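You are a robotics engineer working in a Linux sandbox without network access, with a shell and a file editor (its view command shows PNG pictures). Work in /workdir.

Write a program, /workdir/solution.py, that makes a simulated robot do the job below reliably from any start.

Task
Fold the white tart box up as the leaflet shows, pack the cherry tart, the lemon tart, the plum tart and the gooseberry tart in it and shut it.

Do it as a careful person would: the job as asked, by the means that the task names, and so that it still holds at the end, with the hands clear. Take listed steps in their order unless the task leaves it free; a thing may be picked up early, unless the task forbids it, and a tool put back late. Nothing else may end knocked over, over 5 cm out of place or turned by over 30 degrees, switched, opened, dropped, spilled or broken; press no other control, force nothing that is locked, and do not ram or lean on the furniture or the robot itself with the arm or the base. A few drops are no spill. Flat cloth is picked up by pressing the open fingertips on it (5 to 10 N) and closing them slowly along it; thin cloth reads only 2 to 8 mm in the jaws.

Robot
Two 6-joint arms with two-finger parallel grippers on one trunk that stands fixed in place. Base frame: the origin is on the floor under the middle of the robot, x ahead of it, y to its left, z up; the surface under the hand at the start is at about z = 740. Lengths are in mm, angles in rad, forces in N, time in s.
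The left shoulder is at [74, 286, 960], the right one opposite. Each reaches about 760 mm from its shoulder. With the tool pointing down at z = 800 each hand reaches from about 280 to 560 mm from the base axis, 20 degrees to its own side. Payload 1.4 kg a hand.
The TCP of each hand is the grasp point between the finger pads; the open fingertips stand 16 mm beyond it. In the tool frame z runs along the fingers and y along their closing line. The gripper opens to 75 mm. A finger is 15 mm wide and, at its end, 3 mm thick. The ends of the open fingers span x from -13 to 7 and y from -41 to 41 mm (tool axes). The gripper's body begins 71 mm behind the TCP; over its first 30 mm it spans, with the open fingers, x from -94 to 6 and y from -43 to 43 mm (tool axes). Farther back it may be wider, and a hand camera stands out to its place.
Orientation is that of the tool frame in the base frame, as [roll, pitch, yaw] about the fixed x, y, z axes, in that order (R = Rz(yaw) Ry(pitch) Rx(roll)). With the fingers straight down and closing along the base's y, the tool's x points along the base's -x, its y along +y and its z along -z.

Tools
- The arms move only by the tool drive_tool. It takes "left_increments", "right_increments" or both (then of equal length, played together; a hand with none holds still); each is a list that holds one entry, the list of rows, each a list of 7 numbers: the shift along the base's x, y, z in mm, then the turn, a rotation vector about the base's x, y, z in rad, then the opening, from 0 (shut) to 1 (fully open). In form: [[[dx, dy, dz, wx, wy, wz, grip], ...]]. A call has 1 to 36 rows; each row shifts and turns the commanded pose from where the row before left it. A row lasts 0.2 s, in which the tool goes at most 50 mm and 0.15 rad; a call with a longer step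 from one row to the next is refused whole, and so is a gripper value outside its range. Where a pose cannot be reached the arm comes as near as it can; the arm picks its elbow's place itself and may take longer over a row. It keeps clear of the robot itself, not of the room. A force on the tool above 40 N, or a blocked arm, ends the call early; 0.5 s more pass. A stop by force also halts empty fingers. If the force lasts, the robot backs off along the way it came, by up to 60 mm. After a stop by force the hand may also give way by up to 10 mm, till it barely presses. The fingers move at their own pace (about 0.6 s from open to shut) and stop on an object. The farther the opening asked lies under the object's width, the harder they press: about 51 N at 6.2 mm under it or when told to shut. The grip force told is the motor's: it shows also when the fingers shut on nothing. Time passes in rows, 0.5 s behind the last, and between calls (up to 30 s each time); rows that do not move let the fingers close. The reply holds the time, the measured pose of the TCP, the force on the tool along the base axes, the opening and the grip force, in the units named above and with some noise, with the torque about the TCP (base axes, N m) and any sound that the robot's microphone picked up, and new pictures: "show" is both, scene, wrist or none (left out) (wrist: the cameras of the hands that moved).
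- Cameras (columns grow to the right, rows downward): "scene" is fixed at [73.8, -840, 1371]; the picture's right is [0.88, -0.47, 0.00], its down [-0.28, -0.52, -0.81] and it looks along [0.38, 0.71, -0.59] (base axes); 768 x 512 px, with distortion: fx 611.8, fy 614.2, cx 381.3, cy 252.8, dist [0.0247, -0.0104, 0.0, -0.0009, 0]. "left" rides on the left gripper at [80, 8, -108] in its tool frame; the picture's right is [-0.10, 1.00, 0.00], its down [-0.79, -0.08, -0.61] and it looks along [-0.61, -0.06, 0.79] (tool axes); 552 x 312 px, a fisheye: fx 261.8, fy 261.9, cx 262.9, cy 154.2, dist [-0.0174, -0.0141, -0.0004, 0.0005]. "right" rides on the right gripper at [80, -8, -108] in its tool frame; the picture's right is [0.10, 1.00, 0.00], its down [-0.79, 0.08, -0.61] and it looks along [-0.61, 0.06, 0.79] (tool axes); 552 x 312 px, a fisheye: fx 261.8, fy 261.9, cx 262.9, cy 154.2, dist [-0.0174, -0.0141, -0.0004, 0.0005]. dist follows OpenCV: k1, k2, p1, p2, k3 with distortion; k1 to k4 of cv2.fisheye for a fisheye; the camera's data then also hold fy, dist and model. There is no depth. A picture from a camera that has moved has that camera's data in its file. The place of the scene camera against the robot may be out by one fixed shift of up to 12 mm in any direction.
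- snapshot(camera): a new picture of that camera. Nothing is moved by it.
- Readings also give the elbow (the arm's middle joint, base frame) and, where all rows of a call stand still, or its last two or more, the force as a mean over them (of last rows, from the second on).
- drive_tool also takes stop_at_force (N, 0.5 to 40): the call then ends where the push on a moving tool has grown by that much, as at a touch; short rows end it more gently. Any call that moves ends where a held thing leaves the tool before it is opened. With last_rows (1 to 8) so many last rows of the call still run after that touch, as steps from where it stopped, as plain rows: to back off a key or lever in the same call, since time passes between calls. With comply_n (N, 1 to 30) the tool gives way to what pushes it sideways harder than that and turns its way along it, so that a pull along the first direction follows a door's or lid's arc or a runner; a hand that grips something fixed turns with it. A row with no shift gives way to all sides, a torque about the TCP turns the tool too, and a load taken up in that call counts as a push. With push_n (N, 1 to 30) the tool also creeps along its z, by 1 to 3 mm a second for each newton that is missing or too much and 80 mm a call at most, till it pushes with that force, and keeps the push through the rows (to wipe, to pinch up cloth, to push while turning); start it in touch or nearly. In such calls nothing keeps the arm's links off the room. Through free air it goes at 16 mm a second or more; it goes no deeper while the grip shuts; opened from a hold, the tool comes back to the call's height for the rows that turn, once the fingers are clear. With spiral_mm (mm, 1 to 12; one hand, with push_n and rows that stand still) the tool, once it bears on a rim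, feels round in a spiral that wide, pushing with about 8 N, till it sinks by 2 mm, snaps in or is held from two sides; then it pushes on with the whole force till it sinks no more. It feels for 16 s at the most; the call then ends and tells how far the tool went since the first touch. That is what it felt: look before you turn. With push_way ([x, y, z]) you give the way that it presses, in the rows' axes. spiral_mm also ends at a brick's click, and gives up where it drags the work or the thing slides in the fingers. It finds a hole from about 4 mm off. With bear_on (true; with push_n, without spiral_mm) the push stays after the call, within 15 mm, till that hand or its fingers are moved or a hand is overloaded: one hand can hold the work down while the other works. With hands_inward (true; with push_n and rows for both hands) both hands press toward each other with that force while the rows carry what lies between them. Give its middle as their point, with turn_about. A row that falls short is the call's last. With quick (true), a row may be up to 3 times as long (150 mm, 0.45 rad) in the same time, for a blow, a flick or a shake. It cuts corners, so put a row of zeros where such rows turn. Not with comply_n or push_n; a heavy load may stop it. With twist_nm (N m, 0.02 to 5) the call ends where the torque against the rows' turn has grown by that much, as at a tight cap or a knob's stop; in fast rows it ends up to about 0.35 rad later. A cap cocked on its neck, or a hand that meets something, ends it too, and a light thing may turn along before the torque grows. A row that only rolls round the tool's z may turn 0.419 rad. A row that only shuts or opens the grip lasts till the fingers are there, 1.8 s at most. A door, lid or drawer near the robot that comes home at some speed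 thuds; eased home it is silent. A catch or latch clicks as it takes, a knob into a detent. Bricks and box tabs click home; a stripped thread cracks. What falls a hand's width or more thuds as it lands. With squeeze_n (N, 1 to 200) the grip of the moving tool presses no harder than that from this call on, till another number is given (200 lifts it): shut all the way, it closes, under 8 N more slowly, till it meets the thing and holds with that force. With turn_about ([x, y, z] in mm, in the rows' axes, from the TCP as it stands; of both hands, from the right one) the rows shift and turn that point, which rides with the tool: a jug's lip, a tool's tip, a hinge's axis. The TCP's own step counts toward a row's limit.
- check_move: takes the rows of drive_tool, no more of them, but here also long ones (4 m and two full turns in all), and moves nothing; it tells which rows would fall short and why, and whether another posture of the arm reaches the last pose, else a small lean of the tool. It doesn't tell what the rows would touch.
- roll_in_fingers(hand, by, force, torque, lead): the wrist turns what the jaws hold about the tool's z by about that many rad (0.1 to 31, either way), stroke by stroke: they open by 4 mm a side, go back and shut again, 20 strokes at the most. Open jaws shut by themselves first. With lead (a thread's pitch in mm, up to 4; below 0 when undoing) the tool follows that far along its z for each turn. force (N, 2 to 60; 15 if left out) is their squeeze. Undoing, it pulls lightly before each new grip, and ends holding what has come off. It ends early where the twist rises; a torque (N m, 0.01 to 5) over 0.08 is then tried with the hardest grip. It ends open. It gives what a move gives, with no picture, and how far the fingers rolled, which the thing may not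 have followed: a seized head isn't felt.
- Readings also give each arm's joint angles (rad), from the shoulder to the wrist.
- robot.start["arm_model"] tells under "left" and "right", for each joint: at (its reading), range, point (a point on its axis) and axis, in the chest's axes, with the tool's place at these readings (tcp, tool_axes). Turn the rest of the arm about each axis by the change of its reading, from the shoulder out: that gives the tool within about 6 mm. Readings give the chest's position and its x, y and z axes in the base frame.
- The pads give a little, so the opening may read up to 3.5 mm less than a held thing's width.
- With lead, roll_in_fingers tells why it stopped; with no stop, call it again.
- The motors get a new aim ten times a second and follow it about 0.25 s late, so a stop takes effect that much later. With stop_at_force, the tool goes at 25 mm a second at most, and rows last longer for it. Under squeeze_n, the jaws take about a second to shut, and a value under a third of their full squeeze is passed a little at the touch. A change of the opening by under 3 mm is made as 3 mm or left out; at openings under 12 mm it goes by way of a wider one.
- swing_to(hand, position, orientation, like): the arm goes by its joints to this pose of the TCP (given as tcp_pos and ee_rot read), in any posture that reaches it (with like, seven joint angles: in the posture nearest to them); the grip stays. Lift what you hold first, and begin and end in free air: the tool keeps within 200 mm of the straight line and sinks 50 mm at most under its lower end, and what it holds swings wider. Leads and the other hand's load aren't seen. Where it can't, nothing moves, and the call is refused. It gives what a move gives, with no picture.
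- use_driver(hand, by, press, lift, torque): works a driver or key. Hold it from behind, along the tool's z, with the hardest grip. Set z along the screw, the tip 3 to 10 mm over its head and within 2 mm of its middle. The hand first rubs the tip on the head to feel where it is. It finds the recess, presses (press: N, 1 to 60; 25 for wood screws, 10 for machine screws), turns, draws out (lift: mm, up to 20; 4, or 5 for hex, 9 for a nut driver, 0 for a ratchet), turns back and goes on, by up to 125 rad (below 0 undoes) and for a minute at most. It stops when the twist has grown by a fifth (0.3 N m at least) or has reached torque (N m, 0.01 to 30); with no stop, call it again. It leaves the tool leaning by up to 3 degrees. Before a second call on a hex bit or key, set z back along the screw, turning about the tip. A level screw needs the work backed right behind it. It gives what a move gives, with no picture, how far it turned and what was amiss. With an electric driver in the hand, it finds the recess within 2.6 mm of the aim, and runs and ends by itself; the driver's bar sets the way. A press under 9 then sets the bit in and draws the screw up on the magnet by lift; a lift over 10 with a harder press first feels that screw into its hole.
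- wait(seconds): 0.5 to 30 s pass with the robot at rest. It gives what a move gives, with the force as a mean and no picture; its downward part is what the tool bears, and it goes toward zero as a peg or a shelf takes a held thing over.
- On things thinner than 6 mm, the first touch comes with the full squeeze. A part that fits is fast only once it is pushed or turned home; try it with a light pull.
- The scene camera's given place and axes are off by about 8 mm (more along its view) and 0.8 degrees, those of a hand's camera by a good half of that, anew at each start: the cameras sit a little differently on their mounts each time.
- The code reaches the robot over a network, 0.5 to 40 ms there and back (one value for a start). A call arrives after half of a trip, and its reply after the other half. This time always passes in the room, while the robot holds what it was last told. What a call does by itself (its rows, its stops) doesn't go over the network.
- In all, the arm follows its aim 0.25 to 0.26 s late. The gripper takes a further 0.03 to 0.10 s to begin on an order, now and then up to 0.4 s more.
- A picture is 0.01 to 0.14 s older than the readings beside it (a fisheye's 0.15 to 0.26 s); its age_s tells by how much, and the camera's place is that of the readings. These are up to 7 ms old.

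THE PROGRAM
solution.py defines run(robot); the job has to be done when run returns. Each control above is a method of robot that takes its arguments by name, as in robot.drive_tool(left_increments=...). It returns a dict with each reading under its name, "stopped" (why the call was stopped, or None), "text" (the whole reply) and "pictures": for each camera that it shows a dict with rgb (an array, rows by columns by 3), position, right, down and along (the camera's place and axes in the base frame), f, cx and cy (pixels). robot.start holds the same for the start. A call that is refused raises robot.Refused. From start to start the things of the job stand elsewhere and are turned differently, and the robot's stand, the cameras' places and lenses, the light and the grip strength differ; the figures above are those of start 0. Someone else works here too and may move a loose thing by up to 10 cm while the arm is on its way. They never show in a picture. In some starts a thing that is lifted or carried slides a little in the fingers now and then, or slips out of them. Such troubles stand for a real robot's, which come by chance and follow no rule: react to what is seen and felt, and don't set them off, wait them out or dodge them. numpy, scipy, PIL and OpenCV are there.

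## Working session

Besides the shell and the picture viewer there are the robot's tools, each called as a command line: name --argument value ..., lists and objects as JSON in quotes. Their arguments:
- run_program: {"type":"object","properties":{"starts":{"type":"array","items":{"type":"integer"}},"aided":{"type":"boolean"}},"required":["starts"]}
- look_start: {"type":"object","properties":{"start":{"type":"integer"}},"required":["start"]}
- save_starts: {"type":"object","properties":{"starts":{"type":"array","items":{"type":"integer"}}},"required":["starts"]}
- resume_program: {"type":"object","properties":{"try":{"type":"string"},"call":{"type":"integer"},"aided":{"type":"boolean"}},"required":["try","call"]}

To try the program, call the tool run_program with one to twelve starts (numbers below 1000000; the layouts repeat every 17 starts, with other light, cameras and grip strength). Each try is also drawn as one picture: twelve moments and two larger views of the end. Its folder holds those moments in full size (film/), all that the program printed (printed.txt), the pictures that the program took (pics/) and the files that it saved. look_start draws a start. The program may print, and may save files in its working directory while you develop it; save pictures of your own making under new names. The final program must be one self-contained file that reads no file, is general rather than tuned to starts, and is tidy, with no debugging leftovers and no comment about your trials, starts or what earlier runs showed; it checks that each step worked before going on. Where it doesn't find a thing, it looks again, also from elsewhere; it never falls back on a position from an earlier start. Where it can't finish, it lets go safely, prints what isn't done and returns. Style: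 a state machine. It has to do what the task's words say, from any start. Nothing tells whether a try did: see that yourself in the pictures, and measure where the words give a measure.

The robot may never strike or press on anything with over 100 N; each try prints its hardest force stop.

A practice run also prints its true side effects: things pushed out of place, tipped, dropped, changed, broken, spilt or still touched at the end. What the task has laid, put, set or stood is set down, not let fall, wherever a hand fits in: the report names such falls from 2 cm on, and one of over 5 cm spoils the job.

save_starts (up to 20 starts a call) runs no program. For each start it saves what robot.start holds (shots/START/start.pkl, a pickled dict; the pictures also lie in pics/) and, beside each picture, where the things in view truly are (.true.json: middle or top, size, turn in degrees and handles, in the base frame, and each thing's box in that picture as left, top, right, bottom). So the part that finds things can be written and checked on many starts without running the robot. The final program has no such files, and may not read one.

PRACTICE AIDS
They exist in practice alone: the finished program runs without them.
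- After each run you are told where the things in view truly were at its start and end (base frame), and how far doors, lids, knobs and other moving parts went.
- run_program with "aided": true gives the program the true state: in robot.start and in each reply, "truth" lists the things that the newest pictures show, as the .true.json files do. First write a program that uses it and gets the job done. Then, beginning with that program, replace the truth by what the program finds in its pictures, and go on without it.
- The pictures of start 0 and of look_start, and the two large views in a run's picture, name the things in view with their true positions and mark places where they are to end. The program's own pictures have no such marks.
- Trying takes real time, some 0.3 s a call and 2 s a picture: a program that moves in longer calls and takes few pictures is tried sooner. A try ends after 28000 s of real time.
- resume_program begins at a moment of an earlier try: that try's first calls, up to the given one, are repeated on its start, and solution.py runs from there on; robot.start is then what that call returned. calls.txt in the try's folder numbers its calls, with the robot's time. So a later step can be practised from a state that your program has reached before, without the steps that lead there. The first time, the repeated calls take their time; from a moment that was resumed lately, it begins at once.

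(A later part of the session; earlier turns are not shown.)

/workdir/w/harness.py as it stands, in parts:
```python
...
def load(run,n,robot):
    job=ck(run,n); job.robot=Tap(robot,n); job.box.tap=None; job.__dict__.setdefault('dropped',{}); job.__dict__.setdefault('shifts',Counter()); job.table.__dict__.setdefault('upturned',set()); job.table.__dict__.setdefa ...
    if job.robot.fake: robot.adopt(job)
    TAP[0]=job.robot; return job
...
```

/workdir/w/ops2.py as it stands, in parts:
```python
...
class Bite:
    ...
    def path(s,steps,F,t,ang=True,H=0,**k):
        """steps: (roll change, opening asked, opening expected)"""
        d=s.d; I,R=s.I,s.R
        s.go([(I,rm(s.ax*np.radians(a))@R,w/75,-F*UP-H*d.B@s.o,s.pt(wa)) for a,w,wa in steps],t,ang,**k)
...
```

run_program --starts '[400,401,402,403,404,405,406,407,408,409,410,411]' --aided false

```text
start 400: the program ran to its end; ended at 1862 s after 889 calls; force stops 0; side effects: none; picture: runs/133_start400/film.png
truly, at the start (base frame, mm): white tart box middle [417.0, 9.0, 741.0], turned -163.0 degrees; cherry tart middle [307.0, 273.0, 750.0], turned 173.0 degrees; white tart box inside top [418.0, 8.0, 743.0], turned -163.0 degrees; lemon tart middle [459.0, 341.0, 750.0], turned -108.0 degrees; plum tart middle [340.0, -315.0, 750.0], turned 61.0 degrees; gooseberry tart middle [498.0, -465.0, 750.0], turned 66.0 degrees; white tart box right front ear middle [282.0, 85.0, 741.0], turned to -0.0 degrees (shut 90.0, open 0.0); white tart box right back ear middle [349.0, -129.0, 741.0], turned to 0.0 degrees (shut 90.0, open 0.0); white tart box front wall middle [384.0, 116.0, 741.0], turned to -0.0 degrees (shut 90.0, open 0.0); white tart box wall top middle [375.0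, 144.0, 741.0], turned to -0.0 degrees (shut 90.0, open 0.0); white tart box inner wall middle [367.0, 171.0, 741.0], turned to -0.0 degrees (shut 90.0, open 0.0); white tart box right side middle [315.0, -23.0, 741.0], turned to -0.0 degrees (shut 90.0, open 0.0); white tart box right lid wing middle [391.0, -232.0, 741.0], turned to 0.0 degrees (shut 90.0, open 0.0); white tart box back wall middle [451.0, -98.0, 741.0], turned to -0.0 degrees (shut 90.0, open 0.0); white tart box left front ear middle [486.0, 148.0, 741.0], turned to -0.0 degrees (shut 90.0, open 0.0); white tart box lid middle [483.0, -200.0, 741.0], turned to 0.0 degrees (shut 90.0, open 0.0)
truly, at the end (base frame, mm): white tart box wall top middle [363.0, 81.0, 793.0], turned to 88.7 degrees (shut 90.0, open 0.0); white tart box front wall middle [363.0, 85.0, 767.0], turned to 89.4 degrees (shut 90.0, open 0.0); white tart box inner wall middle [363.0, 78.0, 767.0], turned to 90.5 degrees (shut 90.0, open 0.0); white tart box lid flap middle [363.0, 73.0, 769.0], turned to 86.5 degrees (shut 90.0, open 0.0); white tart box back wall middle [358.0, -90.0, 767.0], turned to 87.6 degrees (shut 90.0, open 0.0); white tart box right side middle [279.0, 0.0, 767.0], turned to 89.4 degrees (shut 90.0, open 0.0); white tart box right lid wing middle [283.0, -4.0, 771.0], turned to 87.9 degrees (shut 90.0, open 0.0); white tart box lid middle [360.0, -9.0, 791.0], turned to 93.2 degrees (shut 90.0, open 0.0)
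truly, parts that move: white tart box right front ear turns from 90 (shut) to 0 (open) degrees: -0 at the start, -2.4 to 151.6 on the way, 89.6 at the end; white tart box right back ear turns from 90 (shut) to 0 (open) degrees: 0 at the start, -2.4 to 151.3 on the way, 89.4 at the end; white tart box front wall turns from 90 (shut) to 0 (open) degrees: -0 at the start, -2.4 to 90.6 on the way, 89.4 at the end; white tart box wall top turns from 90 (shut) to 0 (open) degrees: -0 at the start, -0.1 to 90.4 on the way, 88.7 at the end; white tart box inner wall turns from 90 (shut) to 0 (open) degrees: -0 at the start, -0 to 128.5 on the way, 90.5 at the end; white tart box right side turns from 90 (shut) to 0 (open) degrees: -0 at the start, -0 to 135.6 on the way, 89.4 at the end; white tart box right lid wing turns from 90 (shut) to 0 (open) degrees: 0 at the start, 0 to 143.1 on the way, 87.9 at the end; white tart box back wall turns from 90 (shut) to 0 (open) degrees: -0 at the start, -1.3 to 90.5 on the way, 87.6 at the end
The box is folded, packed and shut.

start 401: the program ran to its end; ended at 2111 s after 1003 calls; force stops 1, the hardest at 40 N; side effects: none; picture: runs/133_start401/film.png
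truly, at the start (base frame, mm): white tart box middle [470.0, -90.0, 741.0], turned -160.0 degrees; cherry tart middle [412.0, 238.0, 750.0], turned 17.0 degrees; white tart box inside top [470.0, -92.0, 743.0], turned -160.0 degrees; lemon tart middle [570.0, 330.0, 750.0], turned -44.0 degrees; plum tart middle [409.0, -449.0, 750.0], turned -56.0 degrees; gooseberry tart middle [722.0, -441.0, 750.0], turned -77.0 degrees; white tart box right back ear middle [407.0, -232.0, 741.0], turned to 0.0 degrees (shut 90.0, open 0.0); white tart box right side middle [369.0, -127.0, 741.0], turned to 0.0 degrees (shut 90.0, open 0.0); white tart box right lid wing middle [454.0, -332.0, 741.0], turned to 0.0 degrees (shut 90.0, open 0.0); white tart box back wall middle [508.0, -196.0, 741.0], turned to -0.0 degrees (shut 90.0, open 0.0); white tart box right front ear middle [331.0, -21.0, 741.0], turned to -0.0 degrees (shut 90.0, open 0.0); white tart box lid middle [544.0, -296.0, 741.0], turned to 0.0 degrees (shut 90.0, open 0.0); white tart box front wall middle [431.0, 16.0, 741.0], turned to -0.0 degrees (shut 90.0, open 0.0); white tart box wall top middle [422.0, 43.0, 741.0], turned to -0.0 degrees (shut 90.0, open 0.0); white tart box left back ear middle [608.0, -159.0, 741.0], turned to 0.0 degrees (shut 90.0, open 0.0); white tart box left side middle [570.0, -54.0, 741.0], turned to -0.0 degrees (shut 90.0, open 0.0)
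truly, at the end (base frame, mm): white tart box wall top middle [421.0, 69.0, 793.0], turned to 89.6 degrees (shut 90.0, open 0.0); white tart box front wall middle [421.0, 73.0, 767.0], turned to 89.4 degrees (shut 90.0, open 0.0); white tart box back wall middle [418.0, -102.0, 767.0], turned to 87.5 degrees (shut 90.0, open 0.0); white tart box inner wall middle [421.0, 65.0, 767.0], turned to 89.6 degrees (shut 90.0, open 0.0); white tart box lid flap middle [421.0, 61.0, 770.0], turned to 86.8 degrees (shut 90.0, open 0.0); white tart box right lid wing middle [342.0, -17.0, 772.0], turned to 87.9 degrees (shut 90.0, open 0.0); white tart box right side middle [338.0, -13.0, 767.0], turned to 89.3 degrees (shut 90.0, open 0.0); white tart box lid middle [419.0, -21.0, 792.0], turned to 92.9 degrees (shut 90.0, open 0.0)
truly, parts that move: white tart box right back ear turns from 90 (shut) to 0 (open) degrees: 0 at the start, -1.1 to 151.4 on the way, 89.5 at the end; white tart box right side turns from 90 (shut) to 0 (open) degrees: 0 at the start, 0 to 134.8 on the way, 89.3 at the end; white tart box right lid wing turns from 90 (shut) to 0 (open) degrees: 0 at the start, 0 to 150.7 on the way, 87.9 at the end; white tart box back wall turns from 90 (shut) to 0 (open) degrees: -0 at the start, -2.2 to 90.5 on the way, 87.5 at the end; white tart box right front ear turns from 90 (shut) to 0 (open) degrees: -0 at the start, -1.1 to 151.5 on the way, 89.6 at the end; white tart box lid turns from 90 (shut) to 0 (open) degrees: 0 at the start, -5.9 to 92.9 on the way, 92.9 at the end; white tart box front wall turns from 90 (shut) to 0 (open) degrees: -0 at the start, -0.3 to 90 on the way, 89.4 at the end; white tart box wall top turns from 90 (shut) to 0 (open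) degrees: -0 at the start, -0.1 to 104.8 on the way, 89.6 at the end
The box is folded, packed and shut.

start 402: the program ran to its end; ended at 2002 s after 898 calls; force stops 1, the hardest at 40 N; side effects: none; picture: runs/133_start402/film.png
truly, at the start (base frame, mm): white tart box middle [456.0, 37.0, 741.0], turned -177.0 degrees; cherry tart middle [392.0, 442.0, 750.0], turned 79.0 degrees; white tart box inside top [456.0, 35.0, 743.0], turned -177.0 degrees; lemon tart middle [623.0, 300.0, 750.0], turned -90.0 degrees; plum tart middle [535.0, -403.0, 750.0], turned -133.0 degrees; gooseberry tart middle [393.0, -406.0, 750.0], turned 123.0 degrees; white tart box right back ear middle [355.0, -80.0, 741.0], turned to 0.0 degrees (shut 90.0, open 0.0); white tart box right lid wing middle [372.0, -191.0, 741.0], turned to 0.0 degrees (shut 90.0, open 0.0); white tart box right side middle [349.0, 31.0, 741.0], turned to 0.0 degrees (shut 90.0, open 0.0); white tart box back wall middle [462.0, -75.0, 741.0], turned to -0.0 degrees (shut 90.0, open 0.0); white tart box lid middle [468.0, -182.0, 741.0], turned to 0.0 degrees (shut 90.0, open 0.0); white tart box lid flap middle [474.0, -284.0, 741.0], turned to 0.0 degrees (shut 90.0, open 0.0); white tart box right front ear middle [343.0, 144.0, 741.0], turned to -0.0 degrees (shut 90.0, open 0.0); white tart box left back ear middle [569.0, -69.0, 741.0], turned to 0.0 degrees (shut 90.0, open 0.0); white tart box left lid wing middle [565.0, -180.0, 741.0], turned to 0.0 degrees (shut 90.0, open 0.0); white tart box front wall middle [450.0, 149.0, 741.0], turned to -0.0 degrees (shut 90.0, open 0.0)
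truly, at the end (base frame, mm): white tart box middle [409.0, 6.0, 741.0], turned -175.0 degrees; white tart box wall top middle [403.0, 89.0, 793.0], turned to 88.3 degrees (shut 90.0, open 0.0); white tart box front wall middle [402.0, 93.0, 767.0], turned to 89.4 degrees (shut 90.0, open 0.0); white tart box inner wall middle [403.0, 85.0, 768.0], turned to 90.9 degrees (shut 90.0, open 0.0); white tart box lid flap middle [403.0, 81.0, 770.0], turned to 86.9 degrees (shut 90.0, open 0.0); white tart box back wall middle [416.0, -81.0, 767.0], turned to 87.6 degrees (shut 90.0, open 0.0); white tart box right side middle [328.0, -1.0, 767.0], turned to 89.3 degrees (shut 90.0, open 0.0); white tart box right lid wing middle [333.0, -4.0, 772.0], turned to 89.7 degrees (shut 90.0, open 0.0)
truly, parts that move: white tart box right back ear turns from 90 (shut) to 0 (open) degrees: 0 at the start, -0.2 to 151.1 on the way, 89.5 at the end; white tart box right lid wing turns from 90 (shut) to 0 (open) degrees: 0 at the start, 0 to 154.8 on the way, 89.7 at the end; white tart box right side turns from 90 (shut) to 0 (open) degrees: 0 at the start, 0 to 130.5 on the way, 89.3 at the end; white tart box back wall turns from 90 (shut) to 0 (open) degrees: -0 at the start, -1.8 to 90.5 on the way, 87.6 at the end; white tart box lid turns from 90 (shut) to 0 (open) degrees: 0 at the start, -6.4 to 92.8 on the way, 92.8 at the end; white tart box lid flap turns from 90 (shut) to 0 (open) degrees: 0 at the start, 0 to 111 on the way, 86.9 at the end; white tart box right front ear turns from 90 (shut) to 0 (open) degrees: -0 at the start, -0 to 151.9 on the way, 89.6 at the end; white tart box left back ear turns from 90 (shut) to 0 (open) degrees: 0 at the start, -4.8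 to 151.3 on the way, 89.4 at the end
The box is folded, packed and shut.

start 403: the program ran to its end; ended at 2031 s after 1010 calls; force stops 0; side effects: none; picture: runs/133_start403/film.png
truly, at the start (base frame, mm): white tart box middle [521.0, 157.0, 741.0], turned -160.0 degrees; cherry tart middle [340.0, 308.0, 750.0], turned -178.0 degrees; white tart box inside top [521.0, 156.0, 743.0], turned -160.0 degrees; lemon tart middle [546.0, 456.0, 750.0], turned 28.0 degrees; plum tart middle [461.0, -209.0, 750.0], turned -110.0 degrees; gooseberry tart middle [603.0, -246.0, 750.0], turned -129.0 degrees; white tart box right front ear middle [381.0, 225.0, 741.0], turned to -0.0 degrees (shut 90.0, open 0.0); white tart box inner wall middle [462.0, 316.0, 741.0], turned to -0.0 degrees (shut 90.0, open 0.0); white tart box wall top middle [472.0, 289.0, 741.0], turned to -0.0 degrees (shut 90.0, open 0.0); white tart box front wall middle [482.0, 262.0, 741.0], turned to -0.0 degrees (shut 90.0, open 0.0); white tart box right side middle [420.0, 120.0, 741.0], turned to -0.0 degrees (shut 90.0, open 0.0); white tart box right back ear middle [459.0, 15.0, 741.0], turned to 0.0 degrees (shut 90.0, open 0.0); white tart box right lid wing middle [507.0, -85.0, 741.0], turned to 0.0 degrees (shut 90.0, open 0.0); white tart box left front ear middle [582.0, 300.0, 741.0], turned to -0.0 degrees (shut 90.0, open 0.0); white tart box left side middle [621.0, 194.0, 741.0], turned to -0.0 degrees (shut 90.0, open 0.0); white tart box back wall middle [560.0, 52.0, 741.0], turned to -0.0 degrees (shut 90.0, open 0.0)
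truly, at the end (base frame, mm): white tart box middle [366.0, -5.0, 741.0], turned 180.0 degrees; white tart box wall top middle [366.0, 78.0, 793.0], turned to 84.4 degrees (shut 90.0, open 0.0); white tart box back wall middle [365.0, -93.0, 767.0], turned to 87.5 degrees (shut 90.0, open 0.0); white tart box front wall middle [366.0, 82.0, 767.0], turned to 89.5 degrees (shut 90.0, open 0.0); white tart box inner wall middle [366.0, 74.0, 768.0], turned to 94.8 degrees (shut 90.0, open 0.0); white tart box lid flap middle [366.0, 70.0, 773.0], turned to 87.6 degrees (shut 90.0, open 0.0); white tart box lid middle [366.0, -12.0, 793.0], turned to 92.0 degrees (shut 90.0, open 0.0); white tart box right lid wing middle [288.0, -8.0, 773.0], turned to 87.8 degrees (shut 90.0, open 0.0); white tart box right side middle [284.0, -5.0, 767.0], turned to 89.2 degrees (shut 90.0, open 0.0)
truly, parts that move: white tart box right front ear turns from 90 (shut) to 0 (open) degrees: -0 at the start, -1.9 to 151.6 on the way, 89.6 at the end; white tart box inner wall turns from 90 (shut) to 0 (open) degrees: -0 at the start, -0 to 141.3 on the way, 94.8 at the end; white tart box wall top turns from 90 (shut) to 0 (open) degrees: -0 at the start, -0.9 to 85.2 on the way, 84.4 at the end; white tart box front wall turns from 90 (shut) to 0 (open) degrees: -0 at the start, -0.7 to 91.2 on the way, 89.5 at the end; white tart box right side turns from 90 (shut) to 0 (open) degrees: -0 at the start, -0 to 135.3 on the way, 89.2 at the end; white tart box right back ear turns from 90 (shut) to 0 (open) degrees: 0 at the start, -1.9 to 152.4 on the way, 89.6 at the end; white tart box right lid wing turns from 90 (shut) to 0 (open) degrees: 0 at the start, 0 to 145.1 on the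 way, 87.8 at the end; white tart box left front ear turns from 90 (shut) to 0 (open) degrees: -0 at the start, -0.1 to 151.9 on the way, 89.6 at the end
The box is folded, packed and shut.

start 404: the program ran to its end; ended at 1763 s after 802 calls; force stops 0; side effects: none; picture: runs/133_start404/film.png
truly, at the start (base frame, mm): white tart box middle [366.0, 30.0, 741.0], turned -178.0 degrees; cherry tart middle [486.0, 382.0, 750.0], turned -74.0 degrees; white tart box inside top [366.0, 28.0, 743.0], turned -178.0 degrees; lemon tart middle [306.0, 267.0, 750.0], turned 4.0 degrees; plum tart middle [325.0, -473.0, 750.0], turned -168.0 degrees; gooseberry tart middle [413.0, -368.0, 750.0], turned 69.0 degrees; white tart box lid middle [373.0, -190.0, 741.0], turned to 0.0 degrees (shut 90.0, open 0.0); white tart box right front ear middle [255.0, 138.0, 741.0], turned to -0.0 degrees (shut 90.0, open 0.0); white tart box front wall middle [362.0, 142.0, 741.0], turned to -0.0 degrees (shut 90.0, open 0.0); white tart box right lid wing middle [277.0, -196.0, 741.0], turned to 0.0 degrees (shut 90.0, open 0.0); white tart box wall top middle [361.0, 171.0, 741.0], turned to -0.0 degrees (shut 90.0, open 0.0); white tart box inner wall middle [360.0, 199.0, 741.0], turned to -0.0 degrees (shut 90.0, open 0.0); white tart box right side middle [259.0, 26.0, 741.0], turned to -0.0 degrees (shut 90.0, open 0.0); white tart box back wall middle [370.0, -83.0, 741.0], turned to -0.0 degrees (shut 90.0, open 0.0); white tart box lid flap middle [377.0, -292.0, 741.0], turned to 0.0 degrees (shut 90.0, open 0.0); white tart box left lid wing middle [470.0, -190.0, 741.0], turned to 0.0 degrees (shut 90.0, open 0.0)
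truly, at the end (base frame, mm): white tart box middle [355.0, 24.0, 741.0], turned -176.0 degrees; white tart box wall top middle [350.0, 107.0, 793.0], turned to 88.1 degrees (shut 90.0, open 0.0); white tart box front wall middle [349.0, 111.0, 767.0], turned to 89.4 degrees (shut 90.0, open 0.0); white tart box inner wall middle [350.0, 103.0, 768.0], turned to 91.1 degrees (shut 90.0, open 0.0); white tart box lid flap middle [350.0, 99.0, 773.0], turned to 87.6 degrees (shut 90.0, open 0.0); white tart box right back ear middle [307.0, -63.0, 767.0], turned to 89.4 degrees (shut 90.0, open 0.0); white tart box back wall middle [360.0, -64.0, 767.0], turned to 87.5 degrees (shut 90.0, open 0.0); white tart box lid middle [355.0, 17.0, 793.0], turned to 92.0 degrees (shut 90.0, open 0.0); white tart box right side middle [273.0, 19.0, 767.0], turned to 89.2 degrees (shut 90.0, open 0.0); white tart box right lid wing middle [278.0, 15.0, 773.0], turned to 89.8 degrees (shut 90.0, open 0.0)
truly, parts that move: white tart box lid turns from 90 (shut) to 0 (open) degrees: 0 at the start, -5.6 to 92 on the way, 92 at the end; white tart box right front ear turns from 90 (shut) to 0 (open) degrees: -0 at the start, -2.5 to 152.1 on the way, 89.6 at the end; white tart box front wall turns from 90 (shut) to 0 (open) degrees: -0 at the start, -2 to 91.3 on the way, 89.4 at the end; white tart box right lid wing turns from 90 (shut) to 0 (open) degrees: 0 at the start, 0 to 158.7 on the way, 89.8 at the end; white tart box wall top turns from 90 (shut) to 0 (open) degrees: -0 at the start, -0 to 89.8 on the way, 88.1 at the end; white tart box inner wall turns from 90 (shut) to 0 (open) degrees: -0 at the start, -0 to 137.3 on the way, 91.1 at the end; white tart box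 right side turns from 90 (shut) to 0 (open) degrees: -0 at the start, -0 to 135.7 on the way, 89.2 at the end; white tart box back wall turns from 90 (shut) to 0 (open) degrees: -0 at the start, -1.2 to 90.5 on the way, 87.5 at the end
The box is folded, packed and shut.

start 405: the program ran to its end; ended at 1878 s after 889 calls; force stops 1, the hardest at 40 N; side effects: none; picture: runs/133_start405/film.png
truly, at the start (base frame, mm): white tart box middle [415.0, 49.0, 741.0], turned 170.0 degrees; cherry tart middle [439.0, 442.0, 750.0], turned 147.0 degrees; white tart box inside top [414.0, 47.0, 743.0], turned 170.0 degrees; lemon tart middle [543.0, 374.0, 750.0], turned -117.0 degrees; plum tart middle [332.0, -359.0, 750.0], turned -134.0 degrees; gooseberry tart middle [640.0, -308.0, 750.0], turned 64.0 degrees; white tart box right lid wing middle [279.0, -153.0, 741.0], turned to 0.0 degrees (shut 90.0, open 0.0); white tart box right back ear middle [289.0, -42.0, 741.0], turned to 0.0 degrees (shut 90.0, open 0.0); white tart box lid middle [375.0, -167.0, 741.0], turned to 0.0 degrees (shut 90.0, open 0.0); white tart box back wall middle [394.0, -62.0, 741.0], turned to -0.0 degrees (shut 90.0, open 0.0); white tart box right front ear middle [330.0, 179.0, 741.0], turned to -0.0 degrees (shut 90.0, open 0.0); white tart box right side middle [309.0, 68.0, 741.0], turned to -0.0 degrees (shut 90.0, open 0.0); white tart box lid flap middle [356.0, -268.0, 741.0], turned to 0.0 degrees (shut 90.0, open 0.0); white tart box left lid wing middle [469.0, -188.0, 741.0], turned to 0.0 degrees (shut 90.0, open 0.0); white tart box front wall middle [435.0, 159.0, 741.0], turned to -0.0 degrees (shut 90.0, open 0.0); white tart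 box wall top middle [440.0, 187.0, 741.0], turned to -0.0 degrees (shut 90.0, open 0.0)
truly, at the end (base frame, mm): white tart box middle [391.0, 13.0, 741.0], turned -175.0 degrees; white tart box wall top middle [384.0, 96.0, 793.0], turned to 89.0 degrees (shut 90.0, open 0.0); white tart box front wall middle [383.0, 99.0, 767.0], turned to 89.4 degrees (shut 90.0, open 0.0); white tart box inner wall middle [384.0, 92.0, 767.0], turned to 90.2 degrees (shut 90.0, open 0.0); white tart box lid flap middle [384.0, 88.0, 772.0], turned to 87.4 degrees (shut 90.0, open 0.0); white tart box right back ear middle [346.0, -75.0, 767.0], turned to 89.4 degrees (shut 90.0, open 0.0); white tart box back wall middle [400.0, -75.0, 767.0], turned to 87.5 degrees (shut 90.0, open 0.0); white tart box lid middle [392.0, 6.0, 793.0], turned to 92.2 degrees (shut 90.0, open 0.0); white tart box right side middle [310.0, 5.0, 767.0], turned to 89.2 degrees (shut 90.0, open 0.0); white tart box right lid wing middle [314.0, 2.0, 773.0], turned to 87.8 degrees (shut 90.0, open 0.0)
truly, parts that move: white tart box right lid wing turns from 90 (shut) to 0 (open) degrees: 0 at the start, 0 to 145.2 on the way, 87.8 at the end; white tart box right back ear turns from 90 (shut) to 0 (open) degrees: 0 at the start, -1.1 to 152.5 on the way, 89.4 at the end; white tart box lid turns from 90 (shut) to 0 (open) degrees: 0 at the start, -8.3 to 92.2 on the way, 92.2 at the end; white tart box back wall turns from 90 (shut) to 0 (open) degrees: -0 at the start, -0.4 to 90.5 on the way, 87.5 at the end; white tart box right front ear turns from 90 (shut) to 0 (open) degrees: -0 at the start, -1.2 to 151.6 on the way, 89.6 at the end; white tart box right side turns from 90 (shut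) to 0 (open) degrees: -0 at the start, -0 to 134.8 on the way, 89.2 at the end; white tart box lid flap turns from 90 (shut) to 0 (open) degrees: 0 at the start, 0 to 111.7 on the way, 87.4 at the end; white tart box left lid wing turns from 90 (shut) to 0 (open) degrees: 0 at the start, 0 to 160.2 on the way, 95.1 at the end
The box is folded, packed and shut.

start 406: the program ran to its end; ended at 1750 s after 824 calls; force stops 0; side effects: none; picture: runs/133_start406/film.png
truly, at the start (base frame, mm): white tart box middle [340.0, 121.0, 741.0], turned 165.0 degrees; cherry tart middle [421.0, 389.0, 750.0], turned 89.0 degrees; white tart box inside top [339.0, 119.0, 743.0], turned 165.0 degrees; lemon tart middle [333.0, 401.0, 750.0], turned 115.0 degrees; plum tart middle [515.0, -316.0, 750.0], turned -91.0 degrees; gooseberry tart middle [324.0, -411.0, 750.0], turned -37.0 degrees; white tart box lid flap middle [259.0, -191.0, 741.0], turned to 0.0 degrees (shut 90.0, open 0.0); white tart box inner wall middle [382.0, 285.0, 741.0], turned to -0.0 degrees (shut 90.0, open 0.0); white tart box right front ear middle [264.0, 256.0, 741.0], turned to -0.0 degrees (shut 90.0, open 0.0); white tart box wall top middle [375.0, 257.0, 741.0], turned to -0.0 degrees (shut 90.0, open 0.0); white tart box front wall middle [368.0, 229.0, 741.0], turned to -0.0 degrees (shut 90.0, open 0.0); white tart box left lid wing middle [378.0, -119.0, 741.0], turned to 0.0 degrees (shut 90.0, open 0.0); white tart box lid middle [285.0, -92.0, 741.0], turned to 0.0 degrees (shut 90.0, open 0.0)
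truly, at the end (base frame, mm): white tart box middle [380.0, 8.0, 741.0], turned -178.0 degrees; white tart box wall top middle [376.0, 92.0, 793.0], turned to 86.6 degrees (shut 90.0, open 0.0); white tart box right back ear middle [330.0, -77.0, 767.0], turned to 89.4 degrees (shut 90.0, open 0.0); white tart box back wall middle [384.0, -79.0, 767.0], turned to 87.5 degrees (shut 90.0, open 0.0); white tart box front wall middle [376.0, 95.0, 767.0], turned to 89.4 degrees (shut 90.0, open 0.0); white tart box inner wall middle [377.0, 88.0, 768.0], turned to 92.6 degrees (shut 90.0, open 0.0); white tart box lid flap middle [377.0, 84.0, 773.0], turned to 87.7 degrees (shut 90.0, open 0.0); white tart box right lid wing middle [302.0, 1.0, 774.0], turned to 87.8 degrees (shut 90.0, open 0.0); white tart box lid middle [380.0, 1.0, 793.0], turned to 91.9 degrees (shut 90.0, open 0.0); white tart box right side middle [298.0, 5.0, 767.0], turned to 89.2 degrees (shut 90.0, open 0.0)
truly, parts that move: white tart box lid flap turns from 90 (shut) to 0 (open) degrees: 0 at the start, 0 to 111.2 on the way, 87.7 at the end; white tart box inner wall turns from 90 (shut) to 0 (open) degrees: -0 at the start, -0 to 136.2 on the way, 92.6 at the end; white tart box right front ear turns from 90 (shut) to 0 (open) degrees: -0 at the start, -2.9 to 151.3 on the way, 89.6 at the end; white tart box wall top turns from 90 (shut) to 0 (open) degrees: -0 at the start, -0.1 to 88.4 on the way, 86.6 at the end; white tart box front wall turns from 90 (shut) to 0 (open) degrees: -0 at the start, -0.1 to 91 on the way, 89.4 at the end; white tart box left lid wing turns from 90 (shut) to 0 (open) degrees: 0 at the start, 0 to 151 on the way, 89.8 at the end; white tart box lid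 turns from 90 (shut) to 0 (open) degrees: 0 at the start, -5.7 to 91.9 on the way, 91.9 at the end; white tart box left front ear turns from 90 (shut) to 0 (open) degrees: -0 at the start, -0 to 151.3 on the way, 89.6 at the end
The box is folded, packed and shut.

start 407: the program ran to its end; ended at 1889 s after 902 calls; force stops 0; side effects: none; picture: runs/133_start407/film.png
truly, at the start (base frame, mm): white tart box middle [396.0, 222.0, 741.0], turned 165.0 degrees; cherry tart middle [537.0, 492.0, 750.0], turned 75.0 degrees; white tart box inside top [395.0, 220.0, 743.0], turned 165.0 degrees; lemon tart middle [290.0, 438.0, 750.0], turned 157.0 degrees; plum tart middle [393.0, -265.0, 750.0], turned 60.0 degrees; gooseberry tart middle [598.0, -164.0, 750.0], turned -82.0 degrees; white tart box right side middle [292.0, 250.0, 741.0], turned to -0.0 degrees (shut 90.0, open 0.0); white tart box right front ear middle [322.0, 359.0, 741.0], turned to -0.0 degrees (shut 90.0, open 0.0); white tart box right back ear middle [263.0, 143.0, 741.0], turned to 0.0 degrees (shut 90.0, open 0.0); white tart box front wall middle [425.0, 330.0, 741.0], turned to -0.0 degrees (shut 90.0, open 0.0); white tart box wall top middle [433.0, 358.0, 741.0], turned to -0.0 degrees (shut 90.0, open 0.0); white tart box back wall middle [366.0, 114.0, 741.0], turned to -0.0 degrees (shut 90.0, open 0.0); white tart box inner wall middle [440.0, 386.0, 741.0], turned to -0.0 degrees (shut 90.0, open 0.0); white tart box left side middle [499.0, 194.0, 741.0], turned to -0.0 degrees (shut 90.0, open 0.0); white tart box lid flap middle [311.0, -88.0, 741.0], turned to 0.0 degrees (shut 90.0, open 0.0); white tart box right lid wing middle [243.0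, 33.0, 741.0], turned to 0.0 degrees (shut 90.0, open 0.0)
truly, at the end (base frame, mm): white tart box middle [384.0, 21.0, 741.0], turned -178.0 degrees; white tart box wall top middle [380.0, 105.0, 793.0], turned to 87.0 degrees (shut 90.0, open 0.0); white tart box front wall middle [380.0, 108.0, 767.0], turned to 89.4 degrees (shut 90.0, open 0.0); white tart box inner wall middle [381.0, 101.0, 768.0], turned to 92.1 degrees (shut 90.0, open 0.0); white tart box lid flap middle [381.0, 97.0, 771.0], turned to 87.2 degrees (shut 90.0, open 0.0); white tart box right back ear middle [334.0, -64.0, 767.0], turned to 89.5 degrees (shut 90.0, open 0.0); white tart box back wall middle [387.0, -66.0, 767.0], turned to 87.5 degrees (shut 90.0, open 0.0); white tart box right side middle [302.0, 18.0, 767.0], turned to 89.3 degrees (shut 90.0, open 0.0); white tart box right lid wing middle [307.0, 15.0, 773.0], turned to 89.2 degrees (shut 90.0, open 0.0); white tart box lid middle [384.0, 14.0, 792.0], turned to 92.5 degrees (shut 90.0, open 0.0)
truly, parts that move: white tart box right side turns from 90 (shut) to 0 (open) degrees: -0 at the start, -0 to 134.5 on the way, 89.3 at the end; white tart box right front ear turns from 90 (shut) to 0 (open) degrees: -0 at the start, -0.5 to 152.3 on the way, 89.6 at the end; white tart box right back ear turns from 90 (shut) to 0 (open) degrees: 0 at the start, -0.5 to 152 on the way, 89.5 at the end; white tart box front wall turns from 90 (shut) to 0 (open) degrees: -0 at the start, -0.2 to 90.6 on the way, 89.4 at the end; white tart box wall top turns from 90 (shut) to 0 (open) degrees: -0 at the start, -1 to 89 on the way, 87 at the end; white tart box back wall turns from 90 (shut) to 0 (open) degrees: -0 at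 the start, -0.9 to 90.5 on the way, 87.5 at the end; white tart box inner wall turns from 90 (shut) to 0 (open) degrees: -0 at the start, -0 to 136.1 on the way, 92.1 at the end; white tart box left side turns from 90 (shut) to 0 (open) degrees: -0 at the start, -0 to 135.5 on the way, 89.3 at the end
The box is folded, packed and shut.

start 408: the program ran to its end; ended at 1651 s after 787 calls; force stops 0; side effects: none; picture: runs/133_start408/film.png
truly, at the start (base frame, mm): white tart box middle [400.0, -35.0, 741.0], turned 166.0 degrees; cherry tart middle [277.0, 249.0, 750.0], turned 91.0 degrees; white tart box inside top [400.0, -37.0, 743.0], turned 166.0 degrees; lemon tart middle [389.0, 315.0, 750.0], turned 48.0 degrees; plum tart middle [322.0, -435.0, 750.0], turned 148.0 degrees; gooseberry tart middle [442.0, -520.0, 750.0], turned 14.0 degrees; white tart box right front ear middle [322.0, 99.0, 741.0], turned to -0.0 degrees (shut 90.0, open 0.0); white tart box front wall middle [426.0, 74.0, 741.0], turned to -0.0 degrees (shut 90.0, open 0.0); white tart box right side middle [296.0, -10.0, 741.0], turned to -0.0 degrees (shut 90.0, open 0.0); white tart box wall top middle [433.0, 102.0, 741.0], turned to -0.0 degrees (shut 90.0, open 0.0); white tart box inner wall middle [440.0, 130.0, 741.0], turned to -0.0 degrees (shut 90.0, open 0.0); white tart box lid middle [349.0, -248.0, 741.0], turned to 0.0 degrees (shut 90.0, open 0.0); white tart box right lid wing middle [254.0, -229.0, 741.0], turned to 0.0 degrees (shut 90.0, open 0.0); white tart box back wall middle [374.0, -144.0, 741.0], turned to -0.0 degrees (shut 90.0, open 0.0); white tart box lid flap middle [325.0, -348.0, 741.0], turned to 0.0 degrees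 (shut 90.0, open 0.0); white tart box right back ear middle [270.0, -119.0, 741.0], turned to 0.0 degrees (shut 90.0, open 0.0)
truly, at the end (base frame, mm): white tart box middle [390.0, 0.0, 741.0], turned -179.0 degrees; white tart box wall top middle [389.0, 83.0, 793.0], turned to 84.4 degrees (shut 90.0, open 0.0); white tart box front wall middle [389.0, 86.0, 767.0], turned to 89.5 degrees (shut 90.0, open 0.0); white tart box lid flap middle [389.0, 75.0, 775.0], turned to 88.3 degrees (shut 90.0, open 0.0); white tart box inner wall middle [389.0, 79.0, 768.0], turned to 94.7 degrees (shut 90.0, open 0.0); white tart box right back ear middle [339.0, -85.0, 767.0], turned to 89.5 degrees (shut 90.0, open 0.0); white tart box back wall middle [392.0, -88.0, 767.0], turned to 87.4 degrees (shut 90.0, open 0.0); white tart box right lid wing middle [313.0, -5.0, 775.0], turned to 87.8 degrees (shut 90.0, open 0.0); white tart box right side middle [308.0, -2.0, 767.0], turned to 89.1 degrees (shut 90.0, open 0.0); white tart box lid middle [390.0, -8.0, 794.0], turned to 91.2 degrees (shut 90.0, open 0.0)
truly, parts that move: white tart box right front ear turns from 90 (shut) to 0 (open) degrees: -0 at the start, -3.3 to 152.2 on the way, 89.6 at the end; white tart box front wall turns from 90 (shut) to 0 (open) degrees: -0 at the start, -0.6 to 90.6 on the way, 89.5 at the end; white tart box right side turns from 90 (shut) to 0 (open) degrees: -0 at the start, -0 to 136.1 on the way, 89.1 at the end; white tart box wall top turns from 90 (shut) to 0 (open) degrees: -0 at the start, -0.8 to 86.4 on the way, 84.4 at the end; white tart box inner wall turns from 90 (shut) to 0 (open) degrees: -0 at the start, -0 to 140.3 on the way, 94.7 at the end; white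 tart box lid turns from 90 (shut) to 0 (open) degrees: 0 at the start, -7 to 91.2 on the way, 91.2 at the end; white tart box right lid wing turns from 90 (shut) to 0 (open) degrees: 0 at the start, 0 to 157.8 on the way, 87.8 at the end; white tart box back wall turns from 90 (shut) to 0 (open) degrees: -0 at the start, -0.1 to 90.5 on the way, 87.4 at the end
The box is folded, packed and shut.

start 409: the program ran to its end; ended at 1871 s after 891 calls; force stops 0; side effects: none; picture: runs/133_start409/film.png
truly, at the start (base frame, mm): white tart box middle [403.0, -16.0, 741.0], turned -144.0 degrees; cherry tart middle [388.0, 229.0, 750.0], turned 53.0 degrees; white tart box inside top [404.0, -17.0, 743.0], turned -144.0 degrees; lemon tart middle [663.0, 286.0, 750.0], turned -63.0 degrees; plum tart middle [396.0, -387.0, 750.0], turned 173.0 degrees; gooseberry tart middle [533.0, -503.0, 750.0], turned -99.0 degrees; white tart box right front ear middle [250.0, 12.0, 741.0], turned to -0.0 degrees (shut 90.0, open 0.0); white tart box wall top middle [320.0, 98.0, 741.0], turned to -0.0 degrees (shut 90.0, open 0.0); white tart box front wall middle [337.0, 75.0, 741.0], turned to -0.0 degrees (shut 90.0, open 0.0); white tart box inner wall middle [303.0, 121.0, 741.0], turned to -0.0 degrees (shut 90.0, open 0.0); white tart box right side middle [316.0, -79.0, 741.0], turned to -0.0 degrees (shut 90.0, open 0.0); white tart box left front ear middle [423.0, 138.0, 741.0], turned to -0.0 degrees (shut 90.0, open 0.0); white tart box right back ear middle [382.0, -169.0, 741.0], turned to 0.0 degrees (shut 90.0, open 0.0); white tart box left side middle [489.0, 47.0, 741.0], turned to -0.0 degrees (shut 90.0, open 0.0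); white tart box right lid wing middle [456.0, -253.0, 741.0], turned to 0.0 degrees (shut 90.0, open 0.0); white tart box back wall middle [469.0, -107.0, 741.0], turned to -0.0 degrees (shut 90.0, open 0.0)
truly, at the end (base frame, mm): white tart box middle [387.0, 26.0, 741.0], turned 176.0 degrees; white tart box wall top middle [393.0, 109.0, 793.0], turned to 86.4 degrees (shut 90.0, open 0.0); white tart box front wall middle [393.0, 113.0, 767.0], turned to 89.4 degrees (shut 90.0, open 0.0); white tart box inner wall middle [392.0, 106.0, 768.0], turned to 92.8 degrees (shut 90.0, open 0.0); white tart box lid flap middle [392.0, 101.0, 769.0], turned to 86.6 degrees (shut 90.0, open 0.0); white tart box back wall middle [381.0, -61.0, 767.0], turned to 87.6 degrees (shut 90.0, open 0.0); white tart box right side middle [305.0, 32.0, 767.0], turned to 89.4 degrees (shut 90.0, open 0.0); white tart box right lid wing middle [310.0, 27.0, 772.0], turned to 90.8 degrees (shut 90.0, open 0.0); white tart box lid middle [386.0, 19.0, 791.0], turned to 93.1 degrees (shut 90.0, open 0.0)
truly, parts that move: white tart box right front ear turns from 90 (shut) to 0 (open) degrees: -0 at the start, -0.4 to 151.3 on the way, 89.6 at the end; white tart box wall top turns from 90 (shut) to 0 (open) degrees: -0 at the start, -0.1 to 88.3 on the way, 86.4 at the end; white tart box front wall turns from 90 (shut) to 0 (open) degrees: -0 at the start, -0.1 to 90.6 on the way, 89.4 at the end; white tart box inner wall turns from 90 (shut) to 0 (open) degrees: -0 at the start, -0 to 143.2 on the way, 92.8 at the end; white tart box right side turns from 90 (shut) to 0 (open) degrees: -0 at the start, -0 to 130.2 on the way, 89.4 at the end; white tart box left front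 ear turns from 90 (shut) to 0 (open) degrees: -0 at the start, -0.2 to 151.7 on the way, 89.6 at the end; white tart box right back ear turns from 90 (shut) to 0 (open) degrees: 0 at the start, -0.8 to 151.7 on the way, 89.5 at the end; white tart box left side turns from 90 (shut) to 0 (open) degrees: -0 at the start, -0 to 134 on the way, 89.4 at the end
The box is folded, packed and shut.

start 410: the program ran to its end; ended at 1821 s after 865 calls; force stops 1, the hardest at 40 N; side effects: none; picture: runs/133_start410/film.png
truly, at the start (base frame, mm): white tart box middle [396.0, 153.0, 741.0], turned -174.0 degrees; cherry tart middle [507.0, 485.0, 750.0], turned 120.0 degrees; white tart box inside top [396.0, 152.0, 743.0], turned -174.0 degrees; lemon tart middle [518.0, 394.0, 750.0], turned -88.0 degrees; plum tart middle [448.0, -249.0, 750.0], turned -151.0 degrees; gooseberry tart middle [342.0, -296.0, 750.0], turned -133.0 degrees; white tart box right front ear middle [278.0, 254.0, 741.0], turned to -0.0 degrees (shut 90.0, open 0.0); white tart box front wall middle [384.0, 265.0, 741.0], turned to -0.0 degrees (shut 90.0, open 0.0); white tart box wall top middle [382.0, 294.0, 741.0], turned to -0.0 degrees (shut 90.0, open 0.0); white tart box right side middle [289.0, 142.0, 741.0], turned to -0.0 degrees (shut 90.0, open 0.0); white tart box inner wall middle [379.0, 322.0, 741.0], turned to -0.0 degrees (shut 90.0, open 0.0); white tart box right lid wing middle [322.0, -78.0, 741.0], turned to 0.0 degrees (shut 90.0, open 0.0); white tart box right back ear middle [301.0, 31.0, 741.0], turned to 0.0 degrees (shut 90.0, open 0.0); white tart box left front ear middle [491.0, 276.0, 741.0], turned to -0.0 degrees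 (shut 90.0, open 0.0); white tart box lid middle [418.0, -65.0, 741.0], turned to 0.0 degrees (shut 90.0, open 0.0); white tart box back wall middle [407.0, 42.0, 741.0], turned to -0.0 degrees (shut 90.0, open 0.0)
truly, at the end (base frame, mm): white tart box middle [372.0, 6.0, 741.0], turned 180.0 degrees; white tart box wall top middle [372.0, 89.0, 793.0], turned to 87.7 degrees (shut 90.0, open 0.0); white tart box front wall middle [372.0, 93.0, 767.0], turned to 89.4 degrees (shut 90.0, open 0.0); white tart box inner wall middle [372.0, 85.0, 768.0], turned to 91.5 degrees (shut 90.0, open 0.0); white tart box lid flap middle [372.0, 81.0, 772.0], turned to 87.5 degrees (shut 90.0, open 0.0); white tart box right back ear middle [318.0, -78.0, 767.0], turned to 89.5 degrees (shut 90.0, open 0.0); white tart box back wall middle [372.0, -82.0, 767.0], turned to 87.5 degrees (shut 90.0, open 0.0); white tart box right side middle [290.0, 6.0, 767.0], turned to 89.2 degrees (shut 90.0, open 0.0); white tart box right lid wing middle [294.0, 2.0, 773.0], turned to 87.8 degrees (shut 90.0, open 0.0); white tart box lid middle [372.0, -1.0, 793.0], turned to 92.2 degrees (shut 90.0, open 0.0)
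truly, parts that move: white tart box right front ear turns from 90 (shut) to 0 (open) degrees: -0 at the start, -2.6 to 152.2 on the way, 89.6 at the end; white tart box front wall turns from 90 (shut) to 0 (open) degrees: -0 at the start, -1.5 to 90.6 on the way, 89.4 at the end; white tart box wall top turns from 90 (shut) to 0 (open) degrees: -0 at the start, -1.1 to 89.5 on the way, 87.7 at the end; white tart box right side turns from 90 (shut) to 0 (open) degrees: -0 at the start, -0 to 135.7 on the way, 89.2 at the end; white tart box inner wall turns from 90 (shut) to 0 (open) degrees: -0 at the start, -0 to 140.5 on the way, 91.5 at the end; white tart box right lid wing turns from 90 (shut) to 0 (open) degrees: 0 at the start, 0 to 146.8 on the way, 87.8 at the end; white tart box right back ear turns from 90 (shut) to 0 (open) degrees: 0 at the start, -2.6 to 151.6 on the way, 89.5 at the end; white tart box left front ear turns from 90 (shut) to 0 (open) degrees: -0 at the start, -5.5 to 151.4 on the way, 89.6 at the end
The box is folded, packed and shut.

start 411: the program ran to its end; ended at 1955 s after 942 calls; force stops 0; side effects: none; picture: runs/133_start411/film.png
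truly, at the start (base frame, mm): white tart box middle [397.0, -11.0, 741.0], turned 150.0 degrees; cherry tart middle [326.0, 274.0, 750.0], turned 111.0 degrees; white tart box inside top [396.0, -13.0, 743.0], turned 150.0 degrees; lemon tart middle [484.0, 353.0, 750.0], turned 47.0 degrees; plum tart middle [375.0, -460.0, 750.0], turned 68.0 degrees; gooseberry tart middle [444.0, -302.0, 750.0], turned -10.0 degrees; white tart box right front ear middle [361.0, 140.0, 741.0], turned to -0.0 degrees (shut 90.0, open 0.0); white tart box back wall middle [340.0, -108.0, 741.0], turned to -0.0 degrees (shut 90.0, open 0.0); white tart box lid middle [285.0, -200.0, 741.0], turned to 0.0 degrees (shut 90.0, open 0.0); white tart box left back ear middle [432.0, -162.0, 741.0], turned to 0.0 degrees (shut 90.0, open 0.0); white tart box right side middle [304.0, 43.0, 741.0], turned to 0.0 degrees (shut 90.0, open 0.0); white tart box left lid wing middle [367.0, -252.0, 741.0], turned to 0.0 degrees (shut 90.0, open 0.0); white tart box front wall middle [454.0, 86.0, 741.0], turned to -0.0 degrees (shut 90.0, open 0.0); white tart box wall top middle [468.0, 111.0, 741.0], turned to -0.0 degrees (shut 90.0, open 0.0); white tart box right back ear middle [248.0, -53.0, 741.0], turned to 0.0 degrees (shut 90.0, open 0.0); white tart box right lid wing middle [200.0, -154.0, 741.0], turned to 0.0 degrees (shut 90.0, open 0.0)
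truly, at the end (base frame, mm): white tart box middle [388.0, 2.0, 741.0], turned -179.0 degrees; white tart box wall top middle [386.0, 85.0, 793.0], turned to 87.3 degrees (shut 90.0, open 0.0); white tart box front wall middle [386.0, 88.0, 767.0], turned to 89.4 degrees (shut 90.0, open 0.0); white tart box inner wall middle [386.0, 81.0, 768.0], turned to 91.9 degrees (shut 90.0, open 0.0); white tart box lid flap middle [386.0, 77.0, 771.0], turned to 87.1 degrees (shut 90.0, open 0.0); white tart box right back ear middle [337.0, -83.0, 767.0], turned to 89.5 degrees (shut 90.0, open 0.0); white tart box back wall middle [390.0, -86.0, 767.0], turned to 87.5 degrees (shut 90.0, open 0.0); white tart box right side middle [306.0, 0.0, 767.0], turned to 89.3 degrees (shut 90.0, open 0.0); white tart box right lid wing middle [311.0, -4.0, 772.0], turned to 88.7 degrees (shut 90.0, open 0.0); white tart box lid middle [388.0, -6.0, 792.0], turned to 92.6 degrees (shut 90.0, open 0.0)
truly, parts that move: white tart box right front ear turns from 90 (shut) to 0 (open) degrees: -0 at the start, -2 to 151.7 on the way, 89.6 at the end; white tart box back wall turns from 90 (shut) to 0 (open) degrees: -0 at the start, -0.4 to 90.5 on the way, 87.5 at the end; white tart box lid turns from 90 (shut) to 0 (open) degrees: 0 at the start, -3.9 to 92.6 on the way, 92.6 at the end; white tart box left back ear turns from 90 (shut) to 0 (open) degrees: 0 at the start, -3.3 to 151.7 on the way, 89.4 at the end; white tart box right side turns from 90 (shut) to 0 (open) degrees: 0 at the start, 0 to 135.4 on the way, 89.3 at the end; white tart box left lid wing turns from 90 (shut) to 0 (open) degrees: 0 at the start, 0 to 162.2 on the way, 96.4 at the end; white tart box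 front wall turns from 90 (shut) to 0 (open) degrees: -0 at the start, -1.2 to 90.6 on the way, 89.4 at the end; white tart box wall top turns from 90 (shut) to 0 (open) degrees: -0 at the start, -0.1 to 89.1 on the way, 87.3 at the end
The box is folded, packed and shut.
```

View /workdir/runs/133_start403/film.png

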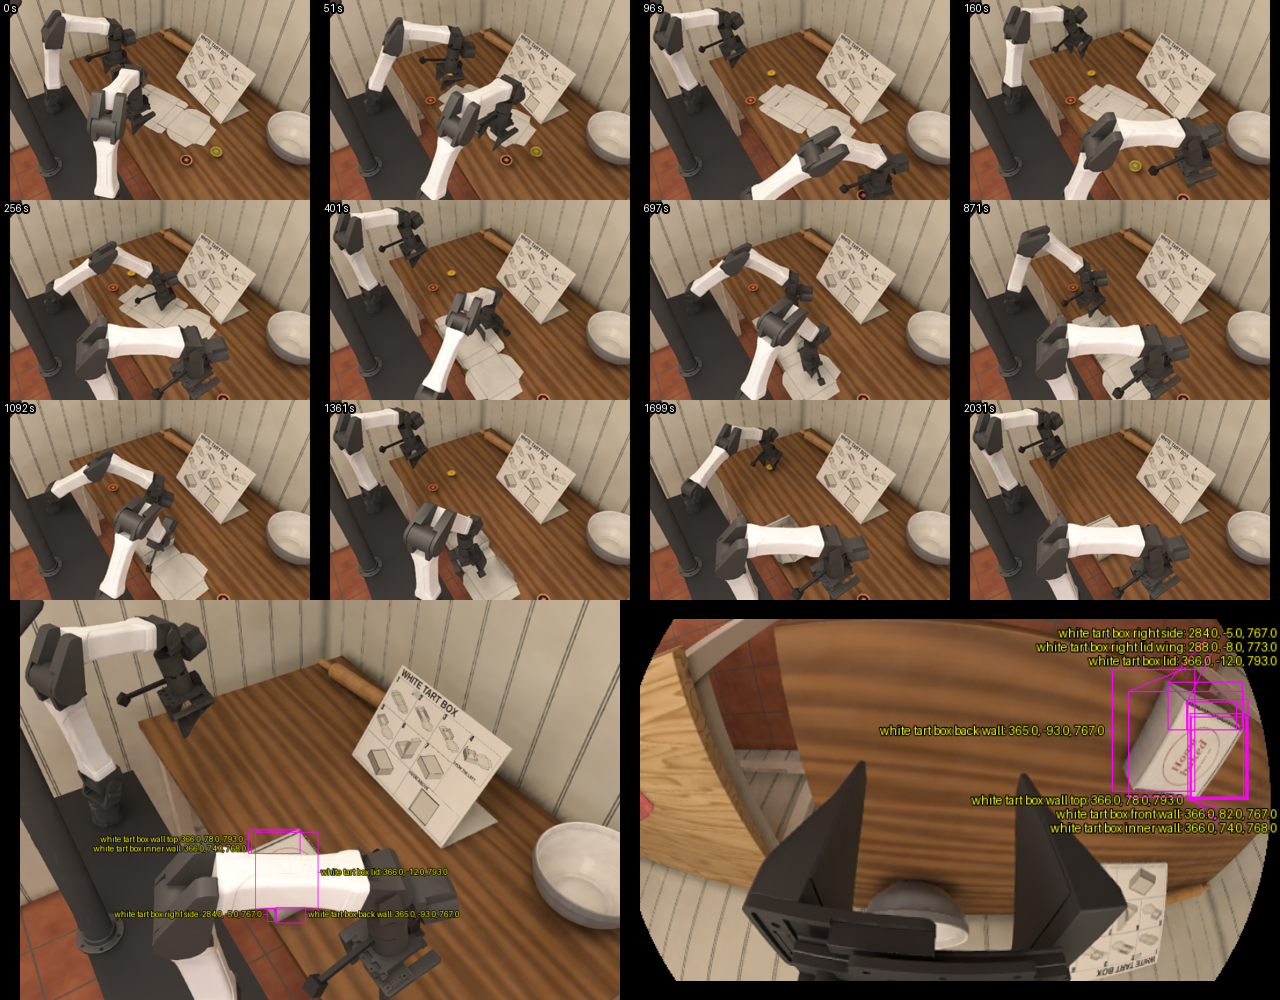

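```bash
cd /workdir; ls runs/133_start403 | head; ls runs/133_start403/pics | grep png | tail -14; ls runs/133_start403/film | head -20; tail -3 runs/133_start403/calls.txt | cut -c1-200; for s in 400 401 402 403 404 405 406 407 408 409 410 411; do echo $s $(grep -ciE "left the tool" runs/133_start$s/calls.txt) $(grep -ciE "blocked" runs/133_start$s/calls.txt) $(grep -ciE "thud" runs/133_start$s/calls.txt); done
```

```text
calls.txt
film
film.png
pics
printed.txt
solution.py
870_left.png
874_left.png
877_left.png
889_left.png
905_left.png
912_right.png
917_right.png
929_right.png
949_left.png
956_right.png
961_right.png
971_right.png
990_left.png
998_right.png
00_0s.png
01_51s.png
02_96s.png
03_160s.png
04_256s.png
05_401s.png
06_697s.png
07_871s.png
08_1092s.png
09_1361s.png
10_1699s.png
11_2031s.png
1008 2025.0 s drive_tool
1009 2030.1 s drive_tool
1010 2031.0 s drive_tool
400 0 0 0
401 0 0 0
402 0 0 0
403 0 0 0
404 0 0 0
405 0 0 0
406 0 0 0
407 0 0 0
408 0 0 0
409 0 0 0
410 0 0 0
411 0 0 0
```

```bash
cd /workdir/w; cat > z1.py <<'E'
import sys,glob,os,re,json,cv2,numpy as np
run=sys.argv[1]; tiles=[]
for d in sorted(glob.glob(f'/workdir/runs/{run}_start*')):
    P=sorted((int(os.path.basename(p).split('_')[0]),p) for p in glob.glob(d+'/pics/*_left.png'))
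    cams=[(n,p,json.load(open(p[:-4]+'.json'))) for n,p in P]
    key=lambda c:c.get('position')
    # inside view: the hand is yawed by about -60 degrees
    ins=[(n,p) for n,p,c in cams if n>0.8*cams[-1][0] and abs(c['right'][0])>0.7 and abs(c['position'][1])<130]
    a=cv2.imread(ins[-1][1])[:, 100:450]; b=cv2.imread(cams[-1][1])[:,100:450]
    t=np.hstack([a,b]); cv2.putText(t,'%s  %d/%d'%(d[-3:],ins[-1][0],cams[-1][0]),(5,20),0,0.6,(0,255,255),2); tiles.append(cv2.resize(t,None,fx=.8,fy=.8,interpolation=cv2.INTER_AREA))
while len(tiles)%3: tiles.append(tiles[0]*0)
cv2.imwrite('/workdir/w/ends_%s.png'%run,np.vstack([np.hstack(tiles[i:i+3]) for i in range(0,len(tiles),3)]))
E
python z1.py 133 && echo done; head -c 600 ../runs/133_start403/pics/990_left.json
```

```text
done
{"position": [335.4, 92.8, 1001.6], "right": [0.9202, 0.3914, 0.0036], "down": [0.2952, -0.6998, 0.6505], "along": [0.2571, -0.5976, -0.7595], "f": 261.8, "cx": 262.9, "cy": 154.2, "fy": 261.9, "dist": [-0.0174, -0.0141, -0.0004, 0.0005], "model": "fisheye", "age_s": 0.196}
```

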